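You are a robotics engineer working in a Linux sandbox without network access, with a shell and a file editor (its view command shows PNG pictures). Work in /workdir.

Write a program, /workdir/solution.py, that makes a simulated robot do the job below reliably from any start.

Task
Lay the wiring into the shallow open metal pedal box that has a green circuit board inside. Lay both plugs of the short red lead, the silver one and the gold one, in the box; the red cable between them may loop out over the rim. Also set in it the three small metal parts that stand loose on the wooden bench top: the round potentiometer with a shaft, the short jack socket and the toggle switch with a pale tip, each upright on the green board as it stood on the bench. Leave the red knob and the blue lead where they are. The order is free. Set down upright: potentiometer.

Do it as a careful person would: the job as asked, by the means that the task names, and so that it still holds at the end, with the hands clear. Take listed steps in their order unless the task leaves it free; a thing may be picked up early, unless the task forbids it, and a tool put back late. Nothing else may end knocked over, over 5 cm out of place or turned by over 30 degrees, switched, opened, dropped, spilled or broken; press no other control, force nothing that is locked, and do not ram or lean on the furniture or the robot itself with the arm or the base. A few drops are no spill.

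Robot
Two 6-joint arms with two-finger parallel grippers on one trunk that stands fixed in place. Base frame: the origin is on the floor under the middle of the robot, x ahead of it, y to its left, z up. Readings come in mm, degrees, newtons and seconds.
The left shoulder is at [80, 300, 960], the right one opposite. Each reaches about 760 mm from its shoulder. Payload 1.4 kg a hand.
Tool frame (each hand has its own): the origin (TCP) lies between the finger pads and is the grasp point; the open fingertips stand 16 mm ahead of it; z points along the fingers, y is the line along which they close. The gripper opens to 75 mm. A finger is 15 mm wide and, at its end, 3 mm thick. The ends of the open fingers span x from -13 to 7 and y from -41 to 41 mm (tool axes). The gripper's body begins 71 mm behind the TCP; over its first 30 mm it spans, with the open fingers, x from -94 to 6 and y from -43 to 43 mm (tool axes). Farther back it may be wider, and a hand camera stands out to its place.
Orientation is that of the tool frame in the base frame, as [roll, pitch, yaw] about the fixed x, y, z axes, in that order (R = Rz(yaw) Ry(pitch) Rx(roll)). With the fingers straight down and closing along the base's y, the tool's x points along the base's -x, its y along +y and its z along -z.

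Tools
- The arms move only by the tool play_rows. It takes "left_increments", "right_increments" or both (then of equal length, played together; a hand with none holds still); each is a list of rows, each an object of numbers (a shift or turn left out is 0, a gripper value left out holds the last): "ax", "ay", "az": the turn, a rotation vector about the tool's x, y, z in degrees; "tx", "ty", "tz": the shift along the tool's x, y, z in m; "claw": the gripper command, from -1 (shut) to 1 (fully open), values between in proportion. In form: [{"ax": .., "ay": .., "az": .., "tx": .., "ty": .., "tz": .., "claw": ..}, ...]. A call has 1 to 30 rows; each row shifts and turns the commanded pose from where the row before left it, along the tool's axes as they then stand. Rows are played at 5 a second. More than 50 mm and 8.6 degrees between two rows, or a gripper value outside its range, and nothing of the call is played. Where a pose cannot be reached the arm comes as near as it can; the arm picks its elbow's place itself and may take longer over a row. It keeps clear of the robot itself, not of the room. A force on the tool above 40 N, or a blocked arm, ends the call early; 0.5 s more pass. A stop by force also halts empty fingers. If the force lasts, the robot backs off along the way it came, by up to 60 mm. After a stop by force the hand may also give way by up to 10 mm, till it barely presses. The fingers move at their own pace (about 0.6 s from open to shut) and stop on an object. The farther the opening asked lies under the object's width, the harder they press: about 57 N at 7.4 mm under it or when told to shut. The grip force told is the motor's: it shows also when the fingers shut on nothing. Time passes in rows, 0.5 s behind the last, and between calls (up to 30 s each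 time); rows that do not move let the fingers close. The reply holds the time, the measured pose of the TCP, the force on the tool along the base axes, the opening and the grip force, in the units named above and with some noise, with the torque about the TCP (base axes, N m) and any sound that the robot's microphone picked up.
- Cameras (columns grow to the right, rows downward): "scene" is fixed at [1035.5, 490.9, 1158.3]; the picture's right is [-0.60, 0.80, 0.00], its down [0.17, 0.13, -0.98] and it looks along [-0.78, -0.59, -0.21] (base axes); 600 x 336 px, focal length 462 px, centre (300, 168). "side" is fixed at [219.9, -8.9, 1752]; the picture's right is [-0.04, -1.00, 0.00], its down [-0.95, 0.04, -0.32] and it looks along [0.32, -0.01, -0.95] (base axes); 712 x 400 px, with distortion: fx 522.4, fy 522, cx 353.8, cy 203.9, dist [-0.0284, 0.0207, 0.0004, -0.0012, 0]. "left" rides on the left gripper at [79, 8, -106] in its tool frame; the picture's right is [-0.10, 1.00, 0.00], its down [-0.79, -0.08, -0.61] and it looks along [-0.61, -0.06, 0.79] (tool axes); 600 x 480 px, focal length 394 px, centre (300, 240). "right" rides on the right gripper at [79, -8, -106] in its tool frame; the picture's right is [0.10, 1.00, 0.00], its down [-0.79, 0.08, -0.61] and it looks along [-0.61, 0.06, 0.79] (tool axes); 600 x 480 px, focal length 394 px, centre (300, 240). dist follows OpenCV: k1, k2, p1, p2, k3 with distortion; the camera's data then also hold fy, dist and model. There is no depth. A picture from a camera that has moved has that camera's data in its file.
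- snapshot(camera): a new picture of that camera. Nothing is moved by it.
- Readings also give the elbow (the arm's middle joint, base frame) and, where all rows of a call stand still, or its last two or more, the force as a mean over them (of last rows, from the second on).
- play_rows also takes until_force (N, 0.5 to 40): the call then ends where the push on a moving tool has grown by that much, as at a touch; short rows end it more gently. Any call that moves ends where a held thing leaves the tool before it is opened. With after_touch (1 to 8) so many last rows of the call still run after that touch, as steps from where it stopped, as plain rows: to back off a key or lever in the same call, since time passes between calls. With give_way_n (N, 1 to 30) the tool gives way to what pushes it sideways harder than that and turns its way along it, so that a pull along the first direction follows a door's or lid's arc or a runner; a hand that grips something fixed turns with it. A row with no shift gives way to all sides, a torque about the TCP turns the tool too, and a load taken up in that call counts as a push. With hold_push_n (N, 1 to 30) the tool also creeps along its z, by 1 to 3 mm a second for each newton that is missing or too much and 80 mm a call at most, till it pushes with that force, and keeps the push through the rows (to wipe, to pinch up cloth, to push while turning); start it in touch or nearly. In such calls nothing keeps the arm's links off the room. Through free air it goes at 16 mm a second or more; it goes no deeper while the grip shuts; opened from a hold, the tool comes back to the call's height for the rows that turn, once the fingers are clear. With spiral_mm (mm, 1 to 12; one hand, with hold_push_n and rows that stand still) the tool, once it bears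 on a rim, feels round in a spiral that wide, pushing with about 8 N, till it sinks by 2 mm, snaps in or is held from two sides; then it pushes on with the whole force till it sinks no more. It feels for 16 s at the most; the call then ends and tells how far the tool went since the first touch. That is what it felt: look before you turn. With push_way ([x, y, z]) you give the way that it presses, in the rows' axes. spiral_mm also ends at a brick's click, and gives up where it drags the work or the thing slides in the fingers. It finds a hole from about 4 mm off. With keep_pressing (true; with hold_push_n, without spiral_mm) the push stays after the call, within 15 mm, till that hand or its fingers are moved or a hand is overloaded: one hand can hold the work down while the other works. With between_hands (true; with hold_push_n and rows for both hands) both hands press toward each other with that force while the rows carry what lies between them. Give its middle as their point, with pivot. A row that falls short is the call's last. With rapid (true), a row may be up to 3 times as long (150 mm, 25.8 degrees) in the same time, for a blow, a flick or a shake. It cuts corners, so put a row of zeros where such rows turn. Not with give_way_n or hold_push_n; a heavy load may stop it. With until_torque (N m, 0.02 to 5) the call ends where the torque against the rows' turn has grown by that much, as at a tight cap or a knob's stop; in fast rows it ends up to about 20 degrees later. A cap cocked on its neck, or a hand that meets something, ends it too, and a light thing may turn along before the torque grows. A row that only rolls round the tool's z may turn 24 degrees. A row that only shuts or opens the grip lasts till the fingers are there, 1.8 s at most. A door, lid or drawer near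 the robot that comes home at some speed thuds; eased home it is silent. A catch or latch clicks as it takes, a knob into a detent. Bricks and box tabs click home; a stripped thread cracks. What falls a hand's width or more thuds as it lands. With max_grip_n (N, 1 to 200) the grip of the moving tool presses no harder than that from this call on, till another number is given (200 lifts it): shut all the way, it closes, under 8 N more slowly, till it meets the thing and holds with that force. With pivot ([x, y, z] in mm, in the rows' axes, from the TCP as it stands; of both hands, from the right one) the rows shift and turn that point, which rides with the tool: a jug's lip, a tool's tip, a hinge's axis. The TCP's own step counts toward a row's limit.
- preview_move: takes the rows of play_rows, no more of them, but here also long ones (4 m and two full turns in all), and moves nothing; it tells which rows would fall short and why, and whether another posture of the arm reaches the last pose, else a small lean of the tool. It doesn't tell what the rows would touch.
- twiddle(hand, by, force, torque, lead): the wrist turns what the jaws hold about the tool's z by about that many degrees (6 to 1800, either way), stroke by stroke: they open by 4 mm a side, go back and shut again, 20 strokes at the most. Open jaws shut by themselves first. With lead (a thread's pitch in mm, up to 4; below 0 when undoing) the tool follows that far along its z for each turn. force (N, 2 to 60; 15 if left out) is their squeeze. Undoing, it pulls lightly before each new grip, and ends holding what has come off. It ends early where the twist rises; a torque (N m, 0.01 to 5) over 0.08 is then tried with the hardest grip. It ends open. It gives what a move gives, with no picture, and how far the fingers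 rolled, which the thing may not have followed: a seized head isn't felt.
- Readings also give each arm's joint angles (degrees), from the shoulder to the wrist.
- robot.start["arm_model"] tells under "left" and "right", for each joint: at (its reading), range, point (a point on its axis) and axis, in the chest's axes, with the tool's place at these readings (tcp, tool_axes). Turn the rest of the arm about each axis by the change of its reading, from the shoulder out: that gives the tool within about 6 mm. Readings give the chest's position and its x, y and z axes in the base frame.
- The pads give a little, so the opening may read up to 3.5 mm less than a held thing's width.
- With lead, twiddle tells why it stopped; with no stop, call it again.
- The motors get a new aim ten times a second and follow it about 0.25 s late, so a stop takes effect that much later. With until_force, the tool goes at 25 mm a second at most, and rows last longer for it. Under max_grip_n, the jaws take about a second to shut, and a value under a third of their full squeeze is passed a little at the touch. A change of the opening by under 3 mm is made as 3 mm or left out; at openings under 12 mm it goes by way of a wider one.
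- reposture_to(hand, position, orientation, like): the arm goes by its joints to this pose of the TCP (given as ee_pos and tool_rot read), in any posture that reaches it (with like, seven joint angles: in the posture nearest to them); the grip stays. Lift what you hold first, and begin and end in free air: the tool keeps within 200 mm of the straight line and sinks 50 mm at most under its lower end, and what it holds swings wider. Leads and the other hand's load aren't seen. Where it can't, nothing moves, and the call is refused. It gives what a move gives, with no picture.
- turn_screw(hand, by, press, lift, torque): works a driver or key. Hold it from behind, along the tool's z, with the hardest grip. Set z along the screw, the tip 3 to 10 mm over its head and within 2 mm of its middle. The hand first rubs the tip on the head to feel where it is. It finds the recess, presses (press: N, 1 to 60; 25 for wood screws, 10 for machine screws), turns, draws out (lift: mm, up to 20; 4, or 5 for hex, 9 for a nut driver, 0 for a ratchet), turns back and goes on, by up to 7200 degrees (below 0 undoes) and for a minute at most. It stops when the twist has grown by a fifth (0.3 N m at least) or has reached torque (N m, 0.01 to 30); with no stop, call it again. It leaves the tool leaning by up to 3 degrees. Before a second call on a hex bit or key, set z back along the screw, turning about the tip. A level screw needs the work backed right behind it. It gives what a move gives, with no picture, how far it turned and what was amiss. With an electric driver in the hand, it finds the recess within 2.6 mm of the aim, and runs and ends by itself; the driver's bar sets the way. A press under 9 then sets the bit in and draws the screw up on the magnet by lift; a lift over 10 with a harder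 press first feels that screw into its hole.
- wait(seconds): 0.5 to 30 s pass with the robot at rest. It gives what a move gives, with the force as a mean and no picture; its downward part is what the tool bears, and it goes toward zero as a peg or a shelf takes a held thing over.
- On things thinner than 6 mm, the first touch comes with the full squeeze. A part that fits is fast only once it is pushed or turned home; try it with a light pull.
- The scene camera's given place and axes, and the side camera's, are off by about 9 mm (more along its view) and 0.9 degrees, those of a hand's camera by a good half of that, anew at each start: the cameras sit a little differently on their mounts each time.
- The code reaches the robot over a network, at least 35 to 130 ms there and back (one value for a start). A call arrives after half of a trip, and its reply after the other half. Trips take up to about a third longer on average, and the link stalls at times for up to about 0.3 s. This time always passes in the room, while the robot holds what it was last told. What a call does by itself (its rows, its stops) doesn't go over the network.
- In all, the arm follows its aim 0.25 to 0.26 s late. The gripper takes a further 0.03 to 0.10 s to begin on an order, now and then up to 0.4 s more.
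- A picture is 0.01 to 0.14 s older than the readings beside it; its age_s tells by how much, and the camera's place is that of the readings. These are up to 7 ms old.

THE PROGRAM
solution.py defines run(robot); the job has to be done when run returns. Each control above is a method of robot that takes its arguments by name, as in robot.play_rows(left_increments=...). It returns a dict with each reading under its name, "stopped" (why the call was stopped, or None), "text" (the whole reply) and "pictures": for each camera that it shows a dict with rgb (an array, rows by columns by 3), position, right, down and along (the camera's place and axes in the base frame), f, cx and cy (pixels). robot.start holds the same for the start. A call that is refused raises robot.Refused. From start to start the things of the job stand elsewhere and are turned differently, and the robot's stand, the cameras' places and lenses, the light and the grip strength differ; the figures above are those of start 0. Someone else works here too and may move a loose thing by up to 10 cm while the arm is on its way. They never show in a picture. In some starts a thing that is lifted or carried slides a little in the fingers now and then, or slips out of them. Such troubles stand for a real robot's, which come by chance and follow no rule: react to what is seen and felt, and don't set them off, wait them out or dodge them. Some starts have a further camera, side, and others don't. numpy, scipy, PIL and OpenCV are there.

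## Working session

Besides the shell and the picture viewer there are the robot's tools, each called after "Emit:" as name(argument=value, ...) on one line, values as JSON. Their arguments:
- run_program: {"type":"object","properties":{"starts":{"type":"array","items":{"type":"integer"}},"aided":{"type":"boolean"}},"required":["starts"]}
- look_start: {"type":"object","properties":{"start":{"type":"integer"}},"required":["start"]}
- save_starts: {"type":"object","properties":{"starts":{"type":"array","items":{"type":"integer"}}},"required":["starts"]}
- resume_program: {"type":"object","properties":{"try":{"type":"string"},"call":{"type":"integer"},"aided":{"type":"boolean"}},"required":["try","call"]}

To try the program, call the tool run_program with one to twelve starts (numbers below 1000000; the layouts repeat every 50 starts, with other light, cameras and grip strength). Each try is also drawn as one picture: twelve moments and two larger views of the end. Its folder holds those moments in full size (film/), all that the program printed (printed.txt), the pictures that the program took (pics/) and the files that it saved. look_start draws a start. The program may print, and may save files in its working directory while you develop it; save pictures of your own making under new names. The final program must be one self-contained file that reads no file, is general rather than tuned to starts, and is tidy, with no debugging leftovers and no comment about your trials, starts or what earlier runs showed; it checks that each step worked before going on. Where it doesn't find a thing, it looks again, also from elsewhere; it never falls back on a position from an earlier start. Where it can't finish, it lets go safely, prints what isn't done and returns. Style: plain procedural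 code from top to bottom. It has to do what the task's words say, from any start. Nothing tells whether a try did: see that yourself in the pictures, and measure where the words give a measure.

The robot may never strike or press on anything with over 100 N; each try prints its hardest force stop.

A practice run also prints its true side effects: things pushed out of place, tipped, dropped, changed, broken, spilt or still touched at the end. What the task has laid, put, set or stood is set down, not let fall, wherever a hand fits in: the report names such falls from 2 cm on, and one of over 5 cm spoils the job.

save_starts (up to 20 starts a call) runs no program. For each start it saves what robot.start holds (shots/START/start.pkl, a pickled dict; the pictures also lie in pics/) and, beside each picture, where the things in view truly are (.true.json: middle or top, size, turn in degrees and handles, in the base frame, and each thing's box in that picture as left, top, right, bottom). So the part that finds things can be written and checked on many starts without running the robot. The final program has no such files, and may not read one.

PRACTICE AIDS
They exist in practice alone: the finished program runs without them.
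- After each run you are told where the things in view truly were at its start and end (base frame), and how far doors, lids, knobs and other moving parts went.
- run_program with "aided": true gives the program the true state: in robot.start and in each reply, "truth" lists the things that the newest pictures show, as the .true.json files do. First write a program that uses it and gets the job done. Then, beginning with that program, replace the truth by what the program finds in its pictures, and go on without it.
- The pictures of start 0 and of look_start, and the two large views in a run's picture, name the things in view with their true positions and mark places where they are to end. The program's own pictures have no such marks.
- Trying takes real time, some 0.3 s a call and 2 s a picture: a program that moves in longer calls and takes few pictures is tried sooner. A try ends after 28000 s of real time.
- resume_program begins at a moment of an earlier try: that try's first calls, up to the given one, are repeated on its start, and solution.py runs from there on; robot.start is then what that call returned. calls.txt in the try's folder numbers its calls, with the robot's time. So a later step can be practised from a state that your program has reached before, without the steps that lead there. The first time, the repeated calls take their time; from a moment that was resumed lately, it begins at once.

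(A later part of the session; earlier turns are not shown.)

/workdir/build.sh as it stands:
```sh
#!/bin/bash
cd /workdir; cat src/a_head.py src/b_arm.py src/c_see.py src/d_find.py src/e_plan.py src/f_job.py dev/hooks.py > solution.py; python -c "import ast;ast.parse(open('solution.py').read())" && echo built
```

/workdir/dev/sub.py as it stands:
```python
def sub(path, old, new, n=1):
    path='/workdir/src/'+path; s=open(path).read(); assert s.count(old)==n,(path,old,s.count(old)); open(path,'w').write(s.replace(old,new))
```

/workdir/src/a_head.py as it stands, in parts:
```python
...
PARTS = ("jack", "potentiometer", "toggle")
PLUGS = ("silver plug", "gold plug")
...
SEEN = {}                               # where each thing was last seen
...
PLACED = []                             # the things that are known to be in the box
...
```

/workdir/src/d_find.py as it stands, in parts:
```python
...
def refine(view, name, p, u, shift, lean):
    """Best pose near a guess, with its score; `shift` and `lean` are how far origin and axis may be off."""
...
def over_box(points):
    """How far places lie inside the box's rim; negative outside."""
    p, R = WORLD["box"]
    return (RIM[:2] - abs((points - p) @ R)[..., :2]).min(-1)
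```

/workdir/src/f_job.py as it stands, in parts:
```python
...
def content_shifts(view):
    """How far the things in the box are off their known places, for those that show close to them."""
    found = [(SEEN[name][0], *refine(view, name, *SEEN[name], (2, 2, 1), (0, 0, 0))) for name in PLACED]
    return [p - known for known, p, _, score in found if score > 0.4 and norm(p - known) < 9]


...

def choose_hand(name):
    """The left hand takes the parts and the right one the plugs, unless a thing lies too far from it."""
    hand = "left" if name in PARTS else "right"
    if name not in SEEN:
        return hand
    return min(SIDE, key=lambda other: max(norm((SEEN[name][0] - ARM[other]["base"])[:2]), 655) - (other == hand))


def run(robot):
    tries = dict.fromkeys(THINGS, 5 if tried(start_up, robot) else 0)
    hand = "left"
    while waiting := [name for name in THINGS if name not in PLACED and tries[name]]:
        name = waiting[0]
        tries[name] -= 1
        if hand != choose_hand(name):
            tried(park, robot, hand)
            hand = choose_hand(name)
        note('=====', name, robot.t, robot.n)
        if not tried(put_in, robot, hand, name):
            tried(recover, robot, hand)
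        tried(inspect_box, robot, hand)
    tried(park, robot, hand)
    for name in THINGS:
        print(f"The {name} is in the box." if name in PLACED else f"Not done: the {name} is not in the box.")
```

View /workdir/m1.png

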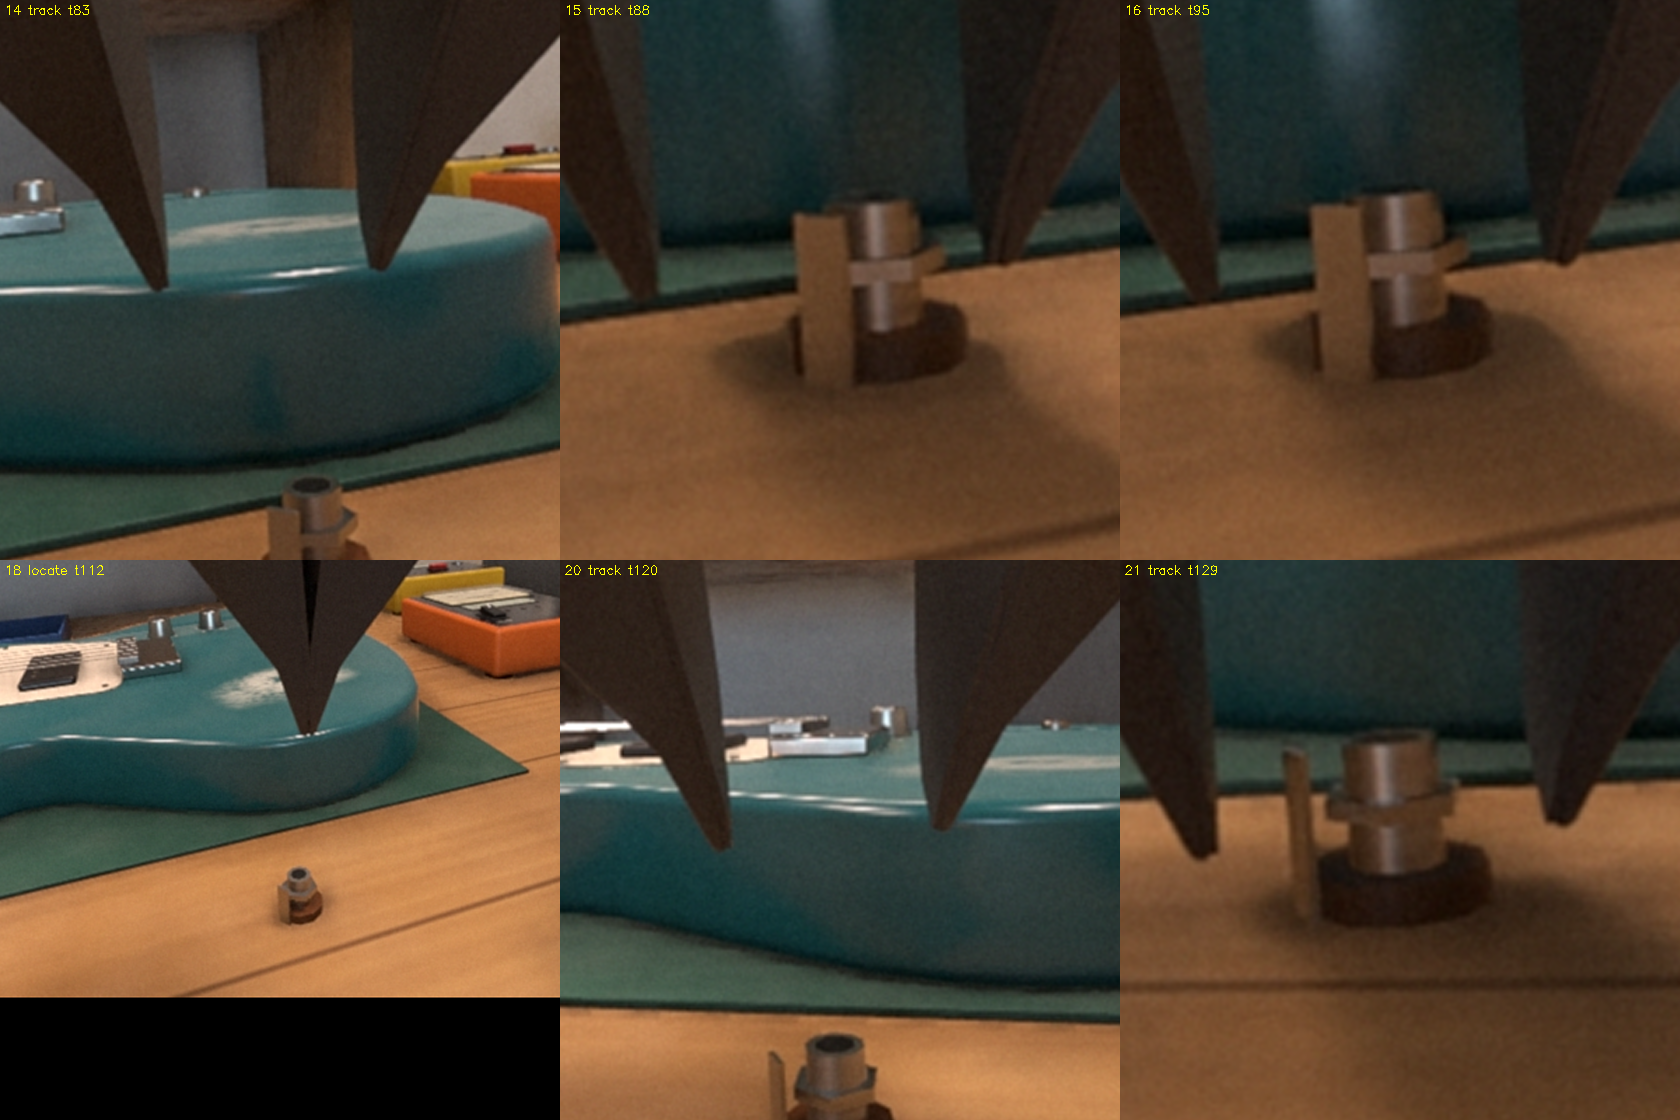

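View /workdir/m2.png

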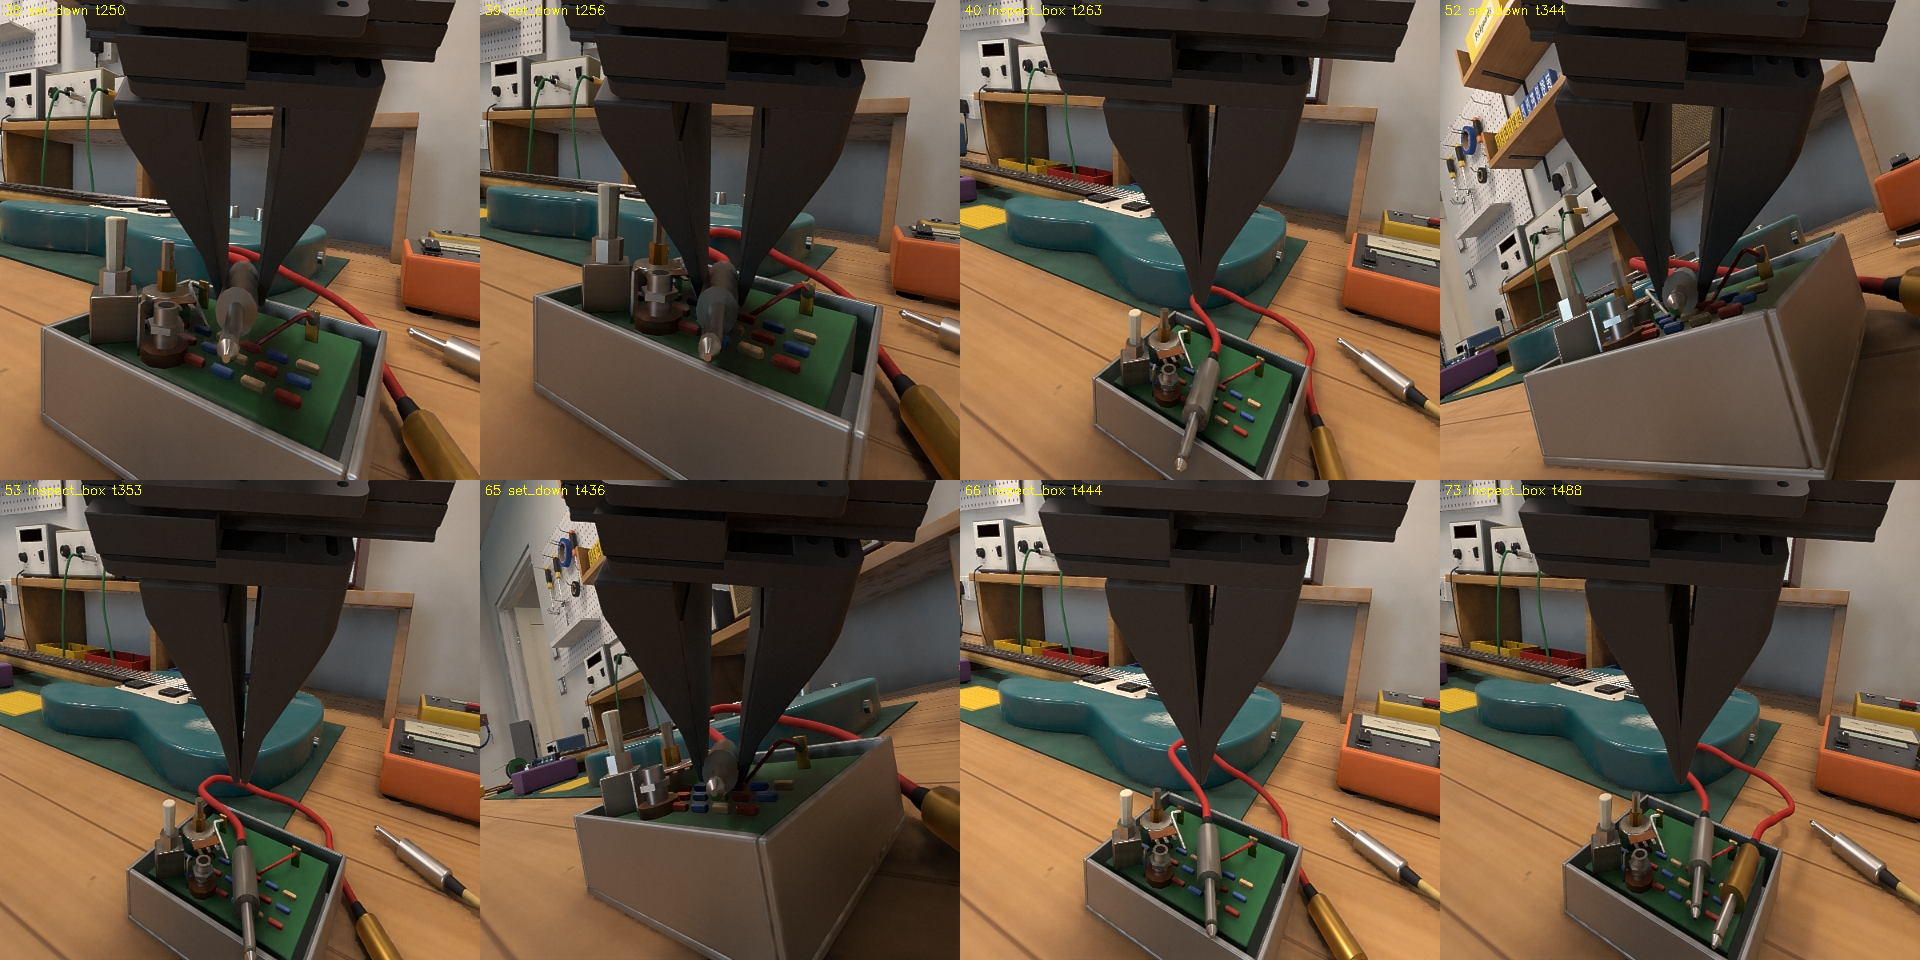

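View /workdir/m3.png

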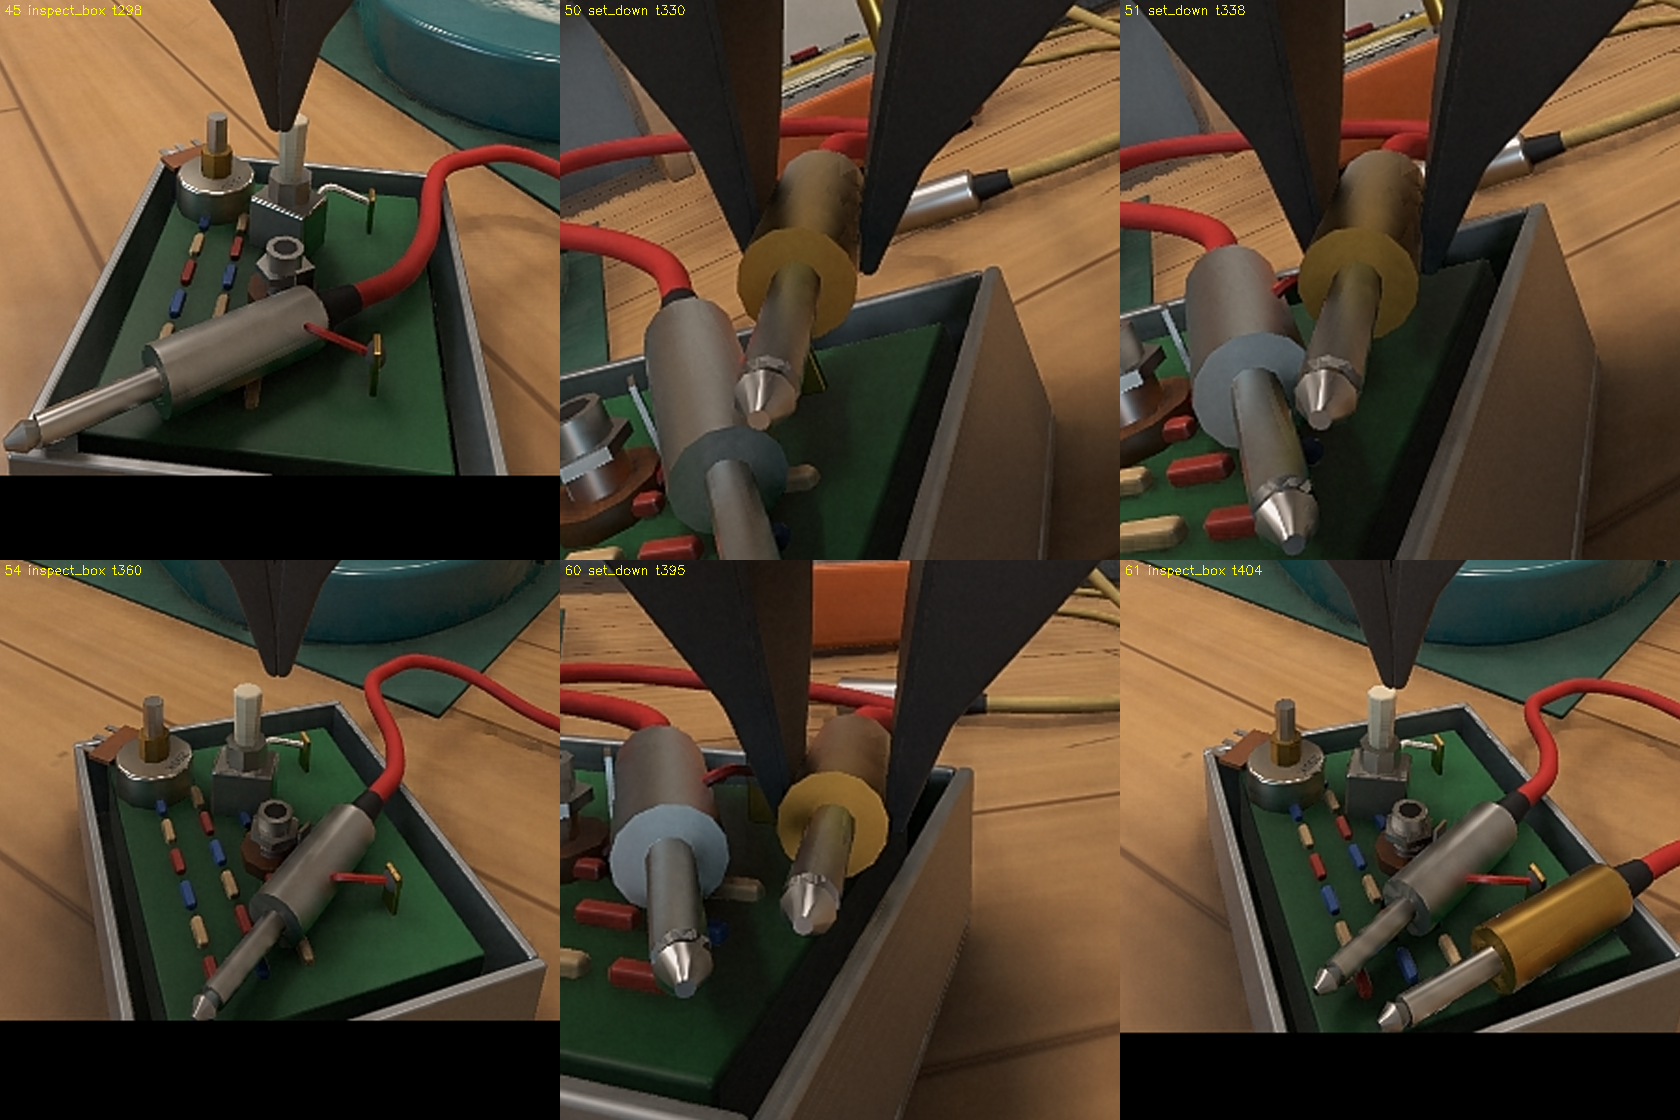

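```bash
cd /workdir && sed -n '1,/===== silver plug/p' runs/035_start170/notes.txt | grep -v "survey\|track\|at grasp\|load" | cut -c1-150; cat dev/t39.py
```

```text
[4] calibrated right 4 5 [-12.4  -0.7  12.1] [ 0.  -0.3  0.3  1.7 -2.9 -0.8  0.2  0.2  0.4  2.3  0.4 -0.1 -0. ] 0.91
[9] calibrated left 4 5 [-6.9  0.5  1.1] [-0.2 -1.5 -0.7  3.7  3.   3.   0.2 -0.2  0.1  5.9 -0.  -0.  -0.1] 1.35
[9] ===== jack 62.3 35
[11] locate toggle 0 [653.9 155.5 859.8] [0. 0. 1.] 0.63 | err [ 1.   5.6 -0.2] tilt 0 yaw -39.0
[12] box 75 True [-2.1  2.1 -0.2] [ 0.3 -0.5  0.3]
[12] locate potentiometer 0 [543.2 131.8 859.9] [0. 0. 1.] 0.6 | err [ 1.   0.4 -0.1] tilt 0 yaw -162.0
[13] locate jack 0 [669.1 312.5 860.1] [0. 0. 1.] 0.71 | err [4.5 6.  0.1] tilt 0 yaw -149.0
[13] layout 4.6 [551.4  20.  887.5] 0
[13] grasp jack tilt 36 42 az 1 w 31.5 lean 0 cost 1.19
[15] closed 7.9 [13.1  0.  24.9]
[16] box 61 True [ 0.8 -3.   1.1] [-0.1 -0.2 -0.4]
[16] release jack tilt 42 az -30 miss 1
[16] touched [-0.6  0.6 -0.2]
[17]    truth | err [ 1.1  1.4 -0.5] tilt 1 yaw -179.0
[17] opened -0.1
[18] box 58 True [ 1.  -1.  -1.1] [-0.2  0.1 -0. ]
[18] inspect jack 0 [-1.4 -1.  -0.1] 0.8 | err [-0.3  0.4 -0.6] tilt 0 yaw -179.0
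[18] ===== potentiometer 123.3 76
[19] box 63 True [-0.1  6.1 -0.7] [ 0.2 -0.4  0.4]
[19] locate potentiometer 0 [544.2 133.9 859.2] [0. 0. 1.] 0.58 | err [ 0.3  0.3 -0.8] tilt 0 yaw -162.0
[19] layout 4.7 [571.3  47.2 887.5] 0
[19] grasp potentiometer tilt 36 36 az -19 w 28 lean 0 cost 0.0
[21] closed 4.7 [16.3  0.  33.8]
[22] box 50 True [-1.5 -4.3 -1.2] [ 0.1 -0.3 -0.3]
[22] release potentiometer tilt 38 az -27 miss 1
[22] touched [-0.8  0.   1. ]
[23]    truth | err [ 1.6  0.4 -2.5] tilt 1 yaw -171.0
[23] opened -0.1
[24] box 53 True [ 1.4 -1.4 -0.4] [-0.1  0.1 -0.1]
[24] inspect jack 0 None 0 
[24] inspect potentiometer 0 [-0.3 -1.7 -0.8] 0.55 | err [ 0.3 -0.3 -1.3] tilt 0 yaw -171.0
[25] box 54 True [-0.1  1.5  0.9] [ 0. -0.  0.]
[25] inspect jack 25 None 0 
[26] box 56 True [1.  0.7 0.3] [0.1 0.1 0.1]
[26] inspect jack -25 None 0 
[27] box 63 True [-0.2 -1.6  1. ] [ 0.1  0.  -0.2]
[27] inspect jack 0 None 0 
[27] ===== jack 179.0 115
[28] box 55 True [ 1.   2.7 -0.5] [-0.   0.   0.2]
[28] locate jack 0 [568.9  -7.2 887.4] [0. 0. 1.] 0.6 | err [-0.7  0.4 -0.6] tilt 0 yaw 180.0
[29] box 52 True [ 0.5 -4.3  0.7] [-0.1  0.1 -0.3]
[29] inspect potentiometer 0 [ 0.4 -0.1  0.5] 0.56 | err [ 0.7 -0.4 -0.8] tilt 0 yaw -171.0
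[29] inspect jack 0 [ 1.4 -0.8  0.2] 0.7 | err [ 0.6 -0.3 -0.4] tilt 0 yaw 180.0
[29] ===== toggle 187.0 121
[30] locate toggle 0 [655.4 155.  860.2] [0. 0. 1.] 0.64 | err [0.4 7.8 0.2] tilt 0 yaw -39.0
[30] layout 0.6 [586.8  10.6 887.5] 0
[30] grasp toggle tilt 42 44 az -14 w 29.5 lean 0 cost 0.14
[32] closed 6.5 [21.2  0.  33.9]
[33] box 44 True [-2.9  1.8  0.1] [ 0.  -0.3  0. ]
[33] release toggle tilt 46 az -37 miss 0
[33] touched [-2.1 -0.4 -0.1]
[34]    truth | err [ 4.7 -0.5 -1.5] tilt 2 yaw -61.0
[34] opened -0.1
[35] box 49 True [ 1.4 -0.5 -0.4] [-0.  0.  0.]
[35] inspect potentiometer 0 [-0.8  0.2 -0.3] 0.57 | err [-0.  -0.2 -1.1] tilt 0 yaw -171.0
[35] inspect jack 0 [-2.5  1.7  1.3] 0.69 | err [-1.9  1.4  0.8] tilt 0 yaw 180.0
[35] inspect toggle 0 [-4.3  0.5 -0.5] 0.57 | err [ 0.4 -0.  -1. ] tilt 0 yaw -62.0
[35] ===== silver plug 235.2 151
exec(open('/workdir/dev/off.py').read())
def note(*a): pass
L=load('028_start71')
for e in L[:60]: view_of(e) if e is L[20] or e is L[55] else None
out=[]
for yaw in range(0,360,15):
    SEEN.clear(); WORLD['box']=np.array([570.,-40,860]),turn(yaw)
    out.append(plan_layout()[1])
print(np.array(out),np.mean(out))
```

```bash
cd /workdir && python - <<'P'
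exec(open('dev/sub.py').read())
sub('f_job.py','''    """How far the things in the box are off their known places, for those that show close to them."""
    found = [(SEEN[name][0], *refine(view, name, *SEEN[name], (2, 2, 1), (0, 0, 0))) for name in PLACED]
''','''    """How far the parts in the box are off their known places, for those that show close to them."""
    parts = [name for name in PLACED if name in PARTS]
    found = [(SEEN[name][0], *refine(view, name, *SEEN[name], (2, 2, 1), (0, 0, 0))) for name in parts]
''')
sub('f_job.py','''def choose_hand(name):''','''def can_wait(name):
    """A plug that already lies over the box is put right last, since the cable shifts it as the other one moves."""
    return name in PLUGS and name in SEEN and over_box(SEEN[name][0]) > 8


def choose_hand(name):''')
sub('f_job.py','''        name = waiting[0]
''','''        name = min(waiting, key=can_wait)
''')
P
./build.sh; sed -n '/^def run/,$p' src/f_job.py
```

```text
built
def run(robot):
    tries = dict.fromkeys(THINGS, 5 if tried(start_up, robot) else 0)
    hand = "left"
    while waiting := [name for name in THINGS if name not in PLACED and tries[name]]:
        name = min(waiting, key=can_wait)
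        tries[name] -= 1
        if hand != choose_hand(name):
            tried(park, robot, hand)
            hand = choose_hand(name)
        note('=====', name, robot.t, robot.n)
        if not tried(put_in, robot, hand, name):
            tried(recover, robot, hand)
        tried(inspect_box, robot, hand)
    tried(park, robot, hand)
    for name in THINGS:
        print(f"The {name} is in the box." if name in PLACED else f"Not done: the {name} is not in the box.")
```

Emit:
run_program(starts=[155,205,180,171], aided=true)

```text
start 155: the program ran to its end; ended at 433 s after 280 calls; force stops 0; side effects: none; picture: runs/036_start155/film.png
truly, at the start (base frame, mm): red lead silver plug middle [513.0, -185.0, 867.0], turned -90.0 degrees; open pedal chassis middle [628.0, -53.0, 880.0], turned 88.0 degrees; red lead gold plug middle [513.0, -245.0, 867.0], turned 90.0 degrees; potentiometer middle [538.0, 127.0, 875.0], turned -26.0 degrees; spare jack middle [631.0, 74.0, 868.0], turned 29.0 degrees; spare toggle middle [483.0, 114.0, 880.0], turned 146.0 degrees; blue lead silver plug middle [513.0, -325.0, 867.0], turned -90.0 degrees; spare knob middle [520.0, 230.0, 867.0], turned 90.0 degrees; blue lead gold plug middle [513.0, -385.0, 867.0], turned 90.0 degrees; blue lead middle [625.0, -349.0, 864.0]; red lead middle [625.0, -209.0, 864.0]; rechargeable battery middle [550.0, -505.0, 889.0], turned -90.0 degrees; rechargeable battery middle [550.0, -535.0, 889.0], turned -90.0 degrees; battery holder middle [550.0, -550.0, 871.0], turned -90.0 degrees; rechargeable battery middle [550.0, -565.0, 889.0], turned -90.0 degrees; rechargeable battery middle [550.0, -595.0, 889.0], turned -90.0 degrees
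truly, at the end (base frame, mm): red lead silver plug middle [616.0, -46.0, 897.0], turned -135.0 degrees; open pedal chassis middle [629.0, -52.0, 880.0], turned 89.0 degrees; red lead gold plug middle [623.0, -69.0, 896.0], turned -106.0 degrees; potentiometer middle [632.0, -16.0, 903.0], turned -34.0 degrees; spare jack middle [601.0, -36.0, 896.0], turned 32.0 degrees; spare toggle middle [600.0, -13.0, 908.0], turned 140.0 degrees; blue lead gold plug middle [513.0, -385.0, 867.0], turned 90.0 degrees; blue lead silver plug middle [513.0, -325.0, 867.0], turned -90.0 degrees; spare knob middle [520.0, 230.0, 867.0], turned 90.0 degrees; rechargeable battery middle [550.0, -505.0, 889.0], turned -90.0 degrees; rechargeable battery middle [550.0, -535.0, 889.0], turned -90.0 degrees; battery holder middle [550.0, -550.0, 871.0], turned -90.0 degrees; rechargeable battery middle [550.0, -565.0, 889.0], turned -90.0 degrees; rechargeable battery middle [550.0, -595.0, 889.0], turned -90.0 degrees; blue lead middle [625.0, -349.0, 864.0]; guitar pickup middle [540.0, -720.0, 869.0], turned -100.0 degrees
truly, parts that move: tuner power switch turns from -12 (shut) to 12 (open) degrees: -12 at the start, -12 to -12 on the way, -12 at the end; guitar volume knob turns from 0 (shut) to 300 (open) degrees: 300 at the start, 300 to 300 on the way, 300 at the end; battery tester contact arm turns from 0 (shut) to 110 (open) degrees: -0 at the start, -0 to -0 on the way, -0 at the end; guitar tone knob turns from 0 (shut) to 300 (open) degrees: 300 at the start, 300 to 300 on the way, 300 at the end
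Trouble: the fingers got no proper hold of the jack
The jack is in the box.
The potentiometer is in the box.
The toggle is in the box.
The silver plug is in the box.
The gold plug is in the box.

start 205: the program ran to its end; ended at 351 s after 227 calls; force stops 0; side effects: none; picture: runs/036_start205/film.png
truly, at the start (base frame, mm): red lead silver plug middle [513.0, -185.0, 867.0], turned -90.0 degrees; open pedal chassis middle [628.0, -53.0, 880.0], turned 88.0 degrees; red lead gold plug middle [513.0, -245.0, 867.0], turned 90.0 degrees; potentiometer middle [538.0, 127.0, 875.0], turned -26.0 degrees; spare jack middle [631.0, 74.0, 868.0], turned 29.0 degrees; spare toggle middle [483.0, 114.0, 880.0], turned 146.0 degrees; blue lead silver plug middle [513.0, -325.0, 867.0], turned -90.0 degrees; spare knob middle [520.0, 230.0, 867.0], turned 90.0 degrees; blue lead gold plug middle [513.0, -385.0, 867.0], turned 90.0 degrees; blue lead middle [625.0, -349.0, 864.0]; red lead middle [625.0, -209.0, 864.0]; rechargeable battery middle [550.0, -505.0, 889.0], turned -90.0 degrees; rechargeable battery middle [550.0, -535.0, 889.0], turned -90.0 degrees; battery holder middle [550.0, -550.0, 871.0], turned -90.0 degrees; rechargeable battery middle [550.0, -565.0, 889.0], turned -90.0 degrees; rechargeable battery middle [550.0, -595.0, 889.0], turned -90.0 degrees
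truly, at the end (base frame, mm): red lead silver plug middle [625.0, -60.0, 896.0], turned 88.0 degrees; open pedal chassis middle [628.0, -53.0, 880.0], turned 88.0 degrees; red lead gold plug middle [618.0, -93.0, 896.0], turned 68.0 degrees; potentiometer middle [625.0, -30.0, 903.0], turned -41.0 degrees; spare jack middle [599.0, -42.0, 896.0], turned -4.0 degrees; spare toggle middle [598.0, -13.0, 908.0], turned 138.0 degrees; blue lead gold plug middle [513.0, -385.0, 867.0], turned 90.0 degrees; blue lead silver plug middle [513.0, -325.0, 867.0], turned -90.0 degrees; spare knob middle [520.0, 230.0, 867.0], turned 90.0 degrees; rechargeable battery middle [550.0, -505.0, 889.0], turned -90.0 degrees; rechargeable battery middle [550.0, -535.0, 889.0], turned -90.0 degrees; battery holder middle [550.0, -550.0, 871.0], turned -90.0 degrees; rechargeable battery middle [550.0, -565.0, 889.0], turned -90.0 degrees; rechargeable battery middle [550.0, -595.0, 889.0], turned -90.0 degrees; blue lead middle [625.0, -349.0, 864.0]; guitar pickup middle [540.0, -720.0, 869.0], turned -100.0 degrees
truly, parts that move: tuner power switch turns from -12 (shut) to 12 (open) degrees: -12 at the start, -12 to -12 on the way, -12 at the end; battery tester contact arm turns from 0 (shut) to 110 (open) degrees: -0 at the start, -0 to -0 on the way, -0 at the end
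Trouble: the jack is not between the fingers
The jack is in the box.
The potentiometer is in the box.
The toggle is in the box.
The silver plug is in the box.
The gold plug is in the box.

start 180: the program ran to its end; ended at 310 s after 196 calls; force stops 0; side effects: none; picture: runs/036_start180/film.png
truly, at the start (base frame, mm): red lead silver plug middle [513.0, -135.0, 867.0], turned -90.0 degrees; open pedal chassis middle [548.0, -1.0, 880.0], turned -178.0 degrees; red lead gold plug middle [513.0, -195.0, 867.0], turned 90.0 degrees; potentiometer middle [487.0, 159.0, 875.0], turned 132.0 degrees; spare jack middle [680.0, 147.0, 868.0], turned 42.0 degrees; spare toggle middle [604.0, 250.0, 880.0], turned -79.0 degrees; spare knob middle [520.0, 280.0, 867.0], turned 90.0 degrees; blue lead silver plug middle [513.0, -275.0, 867.0], turned -90.0 degrees; blue lead gold plug middle [513.0, -335.0, 867.0], turned 90.0 degrees; rechargeable battery middle [550.0, -455.0, 889.0], turned -90.0 degrees; blue lead middle [625.0, -299.0, 864.0]; rechargeable battery middle [550.0, -485.0, 889.0], turned -90.0 degrees; battery holder middle [550.0, -500.0, 871.0], turned -90.0 degrees; rechargeable battery middle [550.0, -515.0, 889.0], turned -90.0 degrees; red lead middle [625.0, -159.0, 864.0]; rechargeable battery middle [550.0, -545.0, 889.0], turned -90.0 degrees
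truly, at the end (base frame, mm): red lead silver plug middle [559.0, 1.0, 896.0], turned 112.0 degrees; open pedal chassis middle [548.0, -1.0, 880.0], turned -178.0 degrees; red lead gold plug middle [562.0, -24.0, 896.0], turned 82.0 degrees; potentiometer middle [535.0, 13.0, 903.0], turned 127.0 degrees; spare jack middle [561.0, 25.0, 896.0], turned 24.0 degrees; spare toggle middle [508.0, -3.0, 908.0], turned -98.0 degrees; blue lead gold plug middle [513.0, -335.0, 867.0], turned 90.0 degrees; blue lead silver plug middle [513.0, -275.0, 867.0], turned -90.0 degrees; spare knob middle [520.0, 280.0, 867.0], turned 90.0 degrees; rechargeable battery middle [550.0, -455.0, 889.0], turned -90.0 degrees; rechargeable battery middle [550.0, -485.0, 889.0], turned -90.0 degrees; rechargeable battery middle [550.0, -515.0, 889.0], turned -90.0 degrees; battery holder middle [550.0, -500.0, 871.0], turned -90.0 degrees; rechargeable battery middle [550.0, -545.0, 889.0], turned -90.0 degrees; blue lead middle [625.0, -299.0, 864.0]; guitar pickup middle [540.0, -670.0, 869.0], turned -100.0 degrees
truly, parts that move: tuner power switch turns from -12 (shut) to 12 (open) degrees: -12 at the start, -12 to -12 on the way, -12 at the end; guitar volume knob turns from 0 (shut) to 300 (open) degrees: 300 at the start, 300 to 300 on the way, 300 at the end; guitar tone knob turns from 0 (shut) to 300 (open) degrees: 300 at the start, 300 to 300 on the way, 300 at the end
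The jack is in the box.
The potentiometer is in the box.
The toggle is in the box.
The silver plug is in the box.
The gold plug is in the box.

start 171: the program ran to its end; ended at 1269 s after 797 calls; force stops 0; side effects: none; picture: runs/036_start171/film.png
truly, at the start (base frame, mm): red lead silver plug middle [463.0, -185.0, 867.0], turned -90.0 degrees; open pedal chassis middle [583.0, -31.0, 880.0], turned 70.0 degrees; red lead gold plug middle [463.0, -245.0, 867.0], turned 90.0 degrees; potentiometer middle [433.0, -16.0, 875.0], turned -173.0 degrees; spare jack middle [620.0, 188.0, 868.0], turned -60.0 degrees; spare toggle middle [467.0, 174.0, 880.0], turned 117.0 degrees; blue lead silver plug middle [463.0, -325.0, 867.0], turned -90.0 degrees; spare knob middle [470.0, 230.0, 867.0], turned 90.0 degrees; blue lead gold plug middle [463.0, -385.0, 867.0], turned 90.0 degrees; blue lead middle [575.0, -349.0, 864.0]; red lead middle [575.0, -209.0, 864.0]; rechargeable battery middle [500.0, -505.0, 889.0], turned -90.0 degrees; rechargeable battery middle [500.0, -535.0, 889.0], turned -90.0 degrees; battery holder middle [500.0, -550.0, 871.0], turned -90.0 degrees; rechargeable battery middle [500.0, -565.0, 889.0], turned -90.0 degrees; guitar lead silver plug middle [681.0, -157.0, 867.0], turned 151.0 degrees
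truly, at the end (base frame, mm): red lead silver plug middle [557.0, -20.0, 896.0], turned 149.0 degrees; open pedal chassis middle [573.0, -2.0, 880.0], turned 78.0 degrees; red lead gold plug middle [599.0, -40.0, 897.0], turned -174.0 degrees; potentiometer middle [548.0, 5.0, 903.0], turned -158.0 degrees; spare jack middle [559.0, 37.0, 896.0], turned -68.0 degrees; spare toggle middle [523.0, -35.0, 908.0], turned 78.0 degrees; blue lead gold plug middle [463.0, -385.0, 867.0], turned 90.0 degrees; blue lead silver plug middle [463.0, -325.0, 867.0], turned -90.0 degrees; spare knob middle [470.0, 230.0, 867.0], turned 90.0 degrees; rechargeable battery middle [500.0, -505.0, 889.0], turned -90.0 degrees; rechargeable battery middle [500.0, -535.0, 889.0], turned -90.0 degrees; battery holder middle [500.0, -550.0, 871.0], turned -90.0 degrees; rechargeable battery middle [500.0, -565.0, 889.0], turned -90.0 degrees; blue lead middle [575.0, -349.0, 864.0]; rechargeable battery middle [500.0, -595.0, 889.0], turned -90.0 degrees; guitar pickup middle [490.0, -720.0, 869.0], turned -100.0 degrees
truly, parts that move: tuner power switch turns from -12 (shut) to 12 (open) degrees: -12 at the start, -12 to -12 on the way, -12 at the end; guitar tone knob turns from 0 (shut) to 300 (open) degrees: 300 at the start, 300 to 300 on the way, 300 at the end; guitar volume knob turns from 0 (shut) to 300 (open) degrees: 300 at the start, 300 to 300 on the way, 300 at the end; battery tester contact arm turns from 0 (shut) to 110 (open) degrees: -0 at the start, -0 to -0 on the way, -0 at the end
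Trouble: the box is no longer where it was
Trouble: the box is no longer where it was
Trouble: the fingers do not get down to the silver plug
Trouble: the toggle is not to be found
Trouble: something is in the way of the toggle
Trouble: the toggle is not to be found
Trouble: the toggle is not to be found
Trouble: something is in the way of the gold plug
Trouble: something is in the way of the gold plug
Trouble: the gold plug is not to be found
Trouble: the gold plug is not to be found
The jack is in the box.
The potentiometer is in the box.
Not done: the toggle is not in the box.
The silver plug is in the box.
Not done: the gold plug is not in the box.
```

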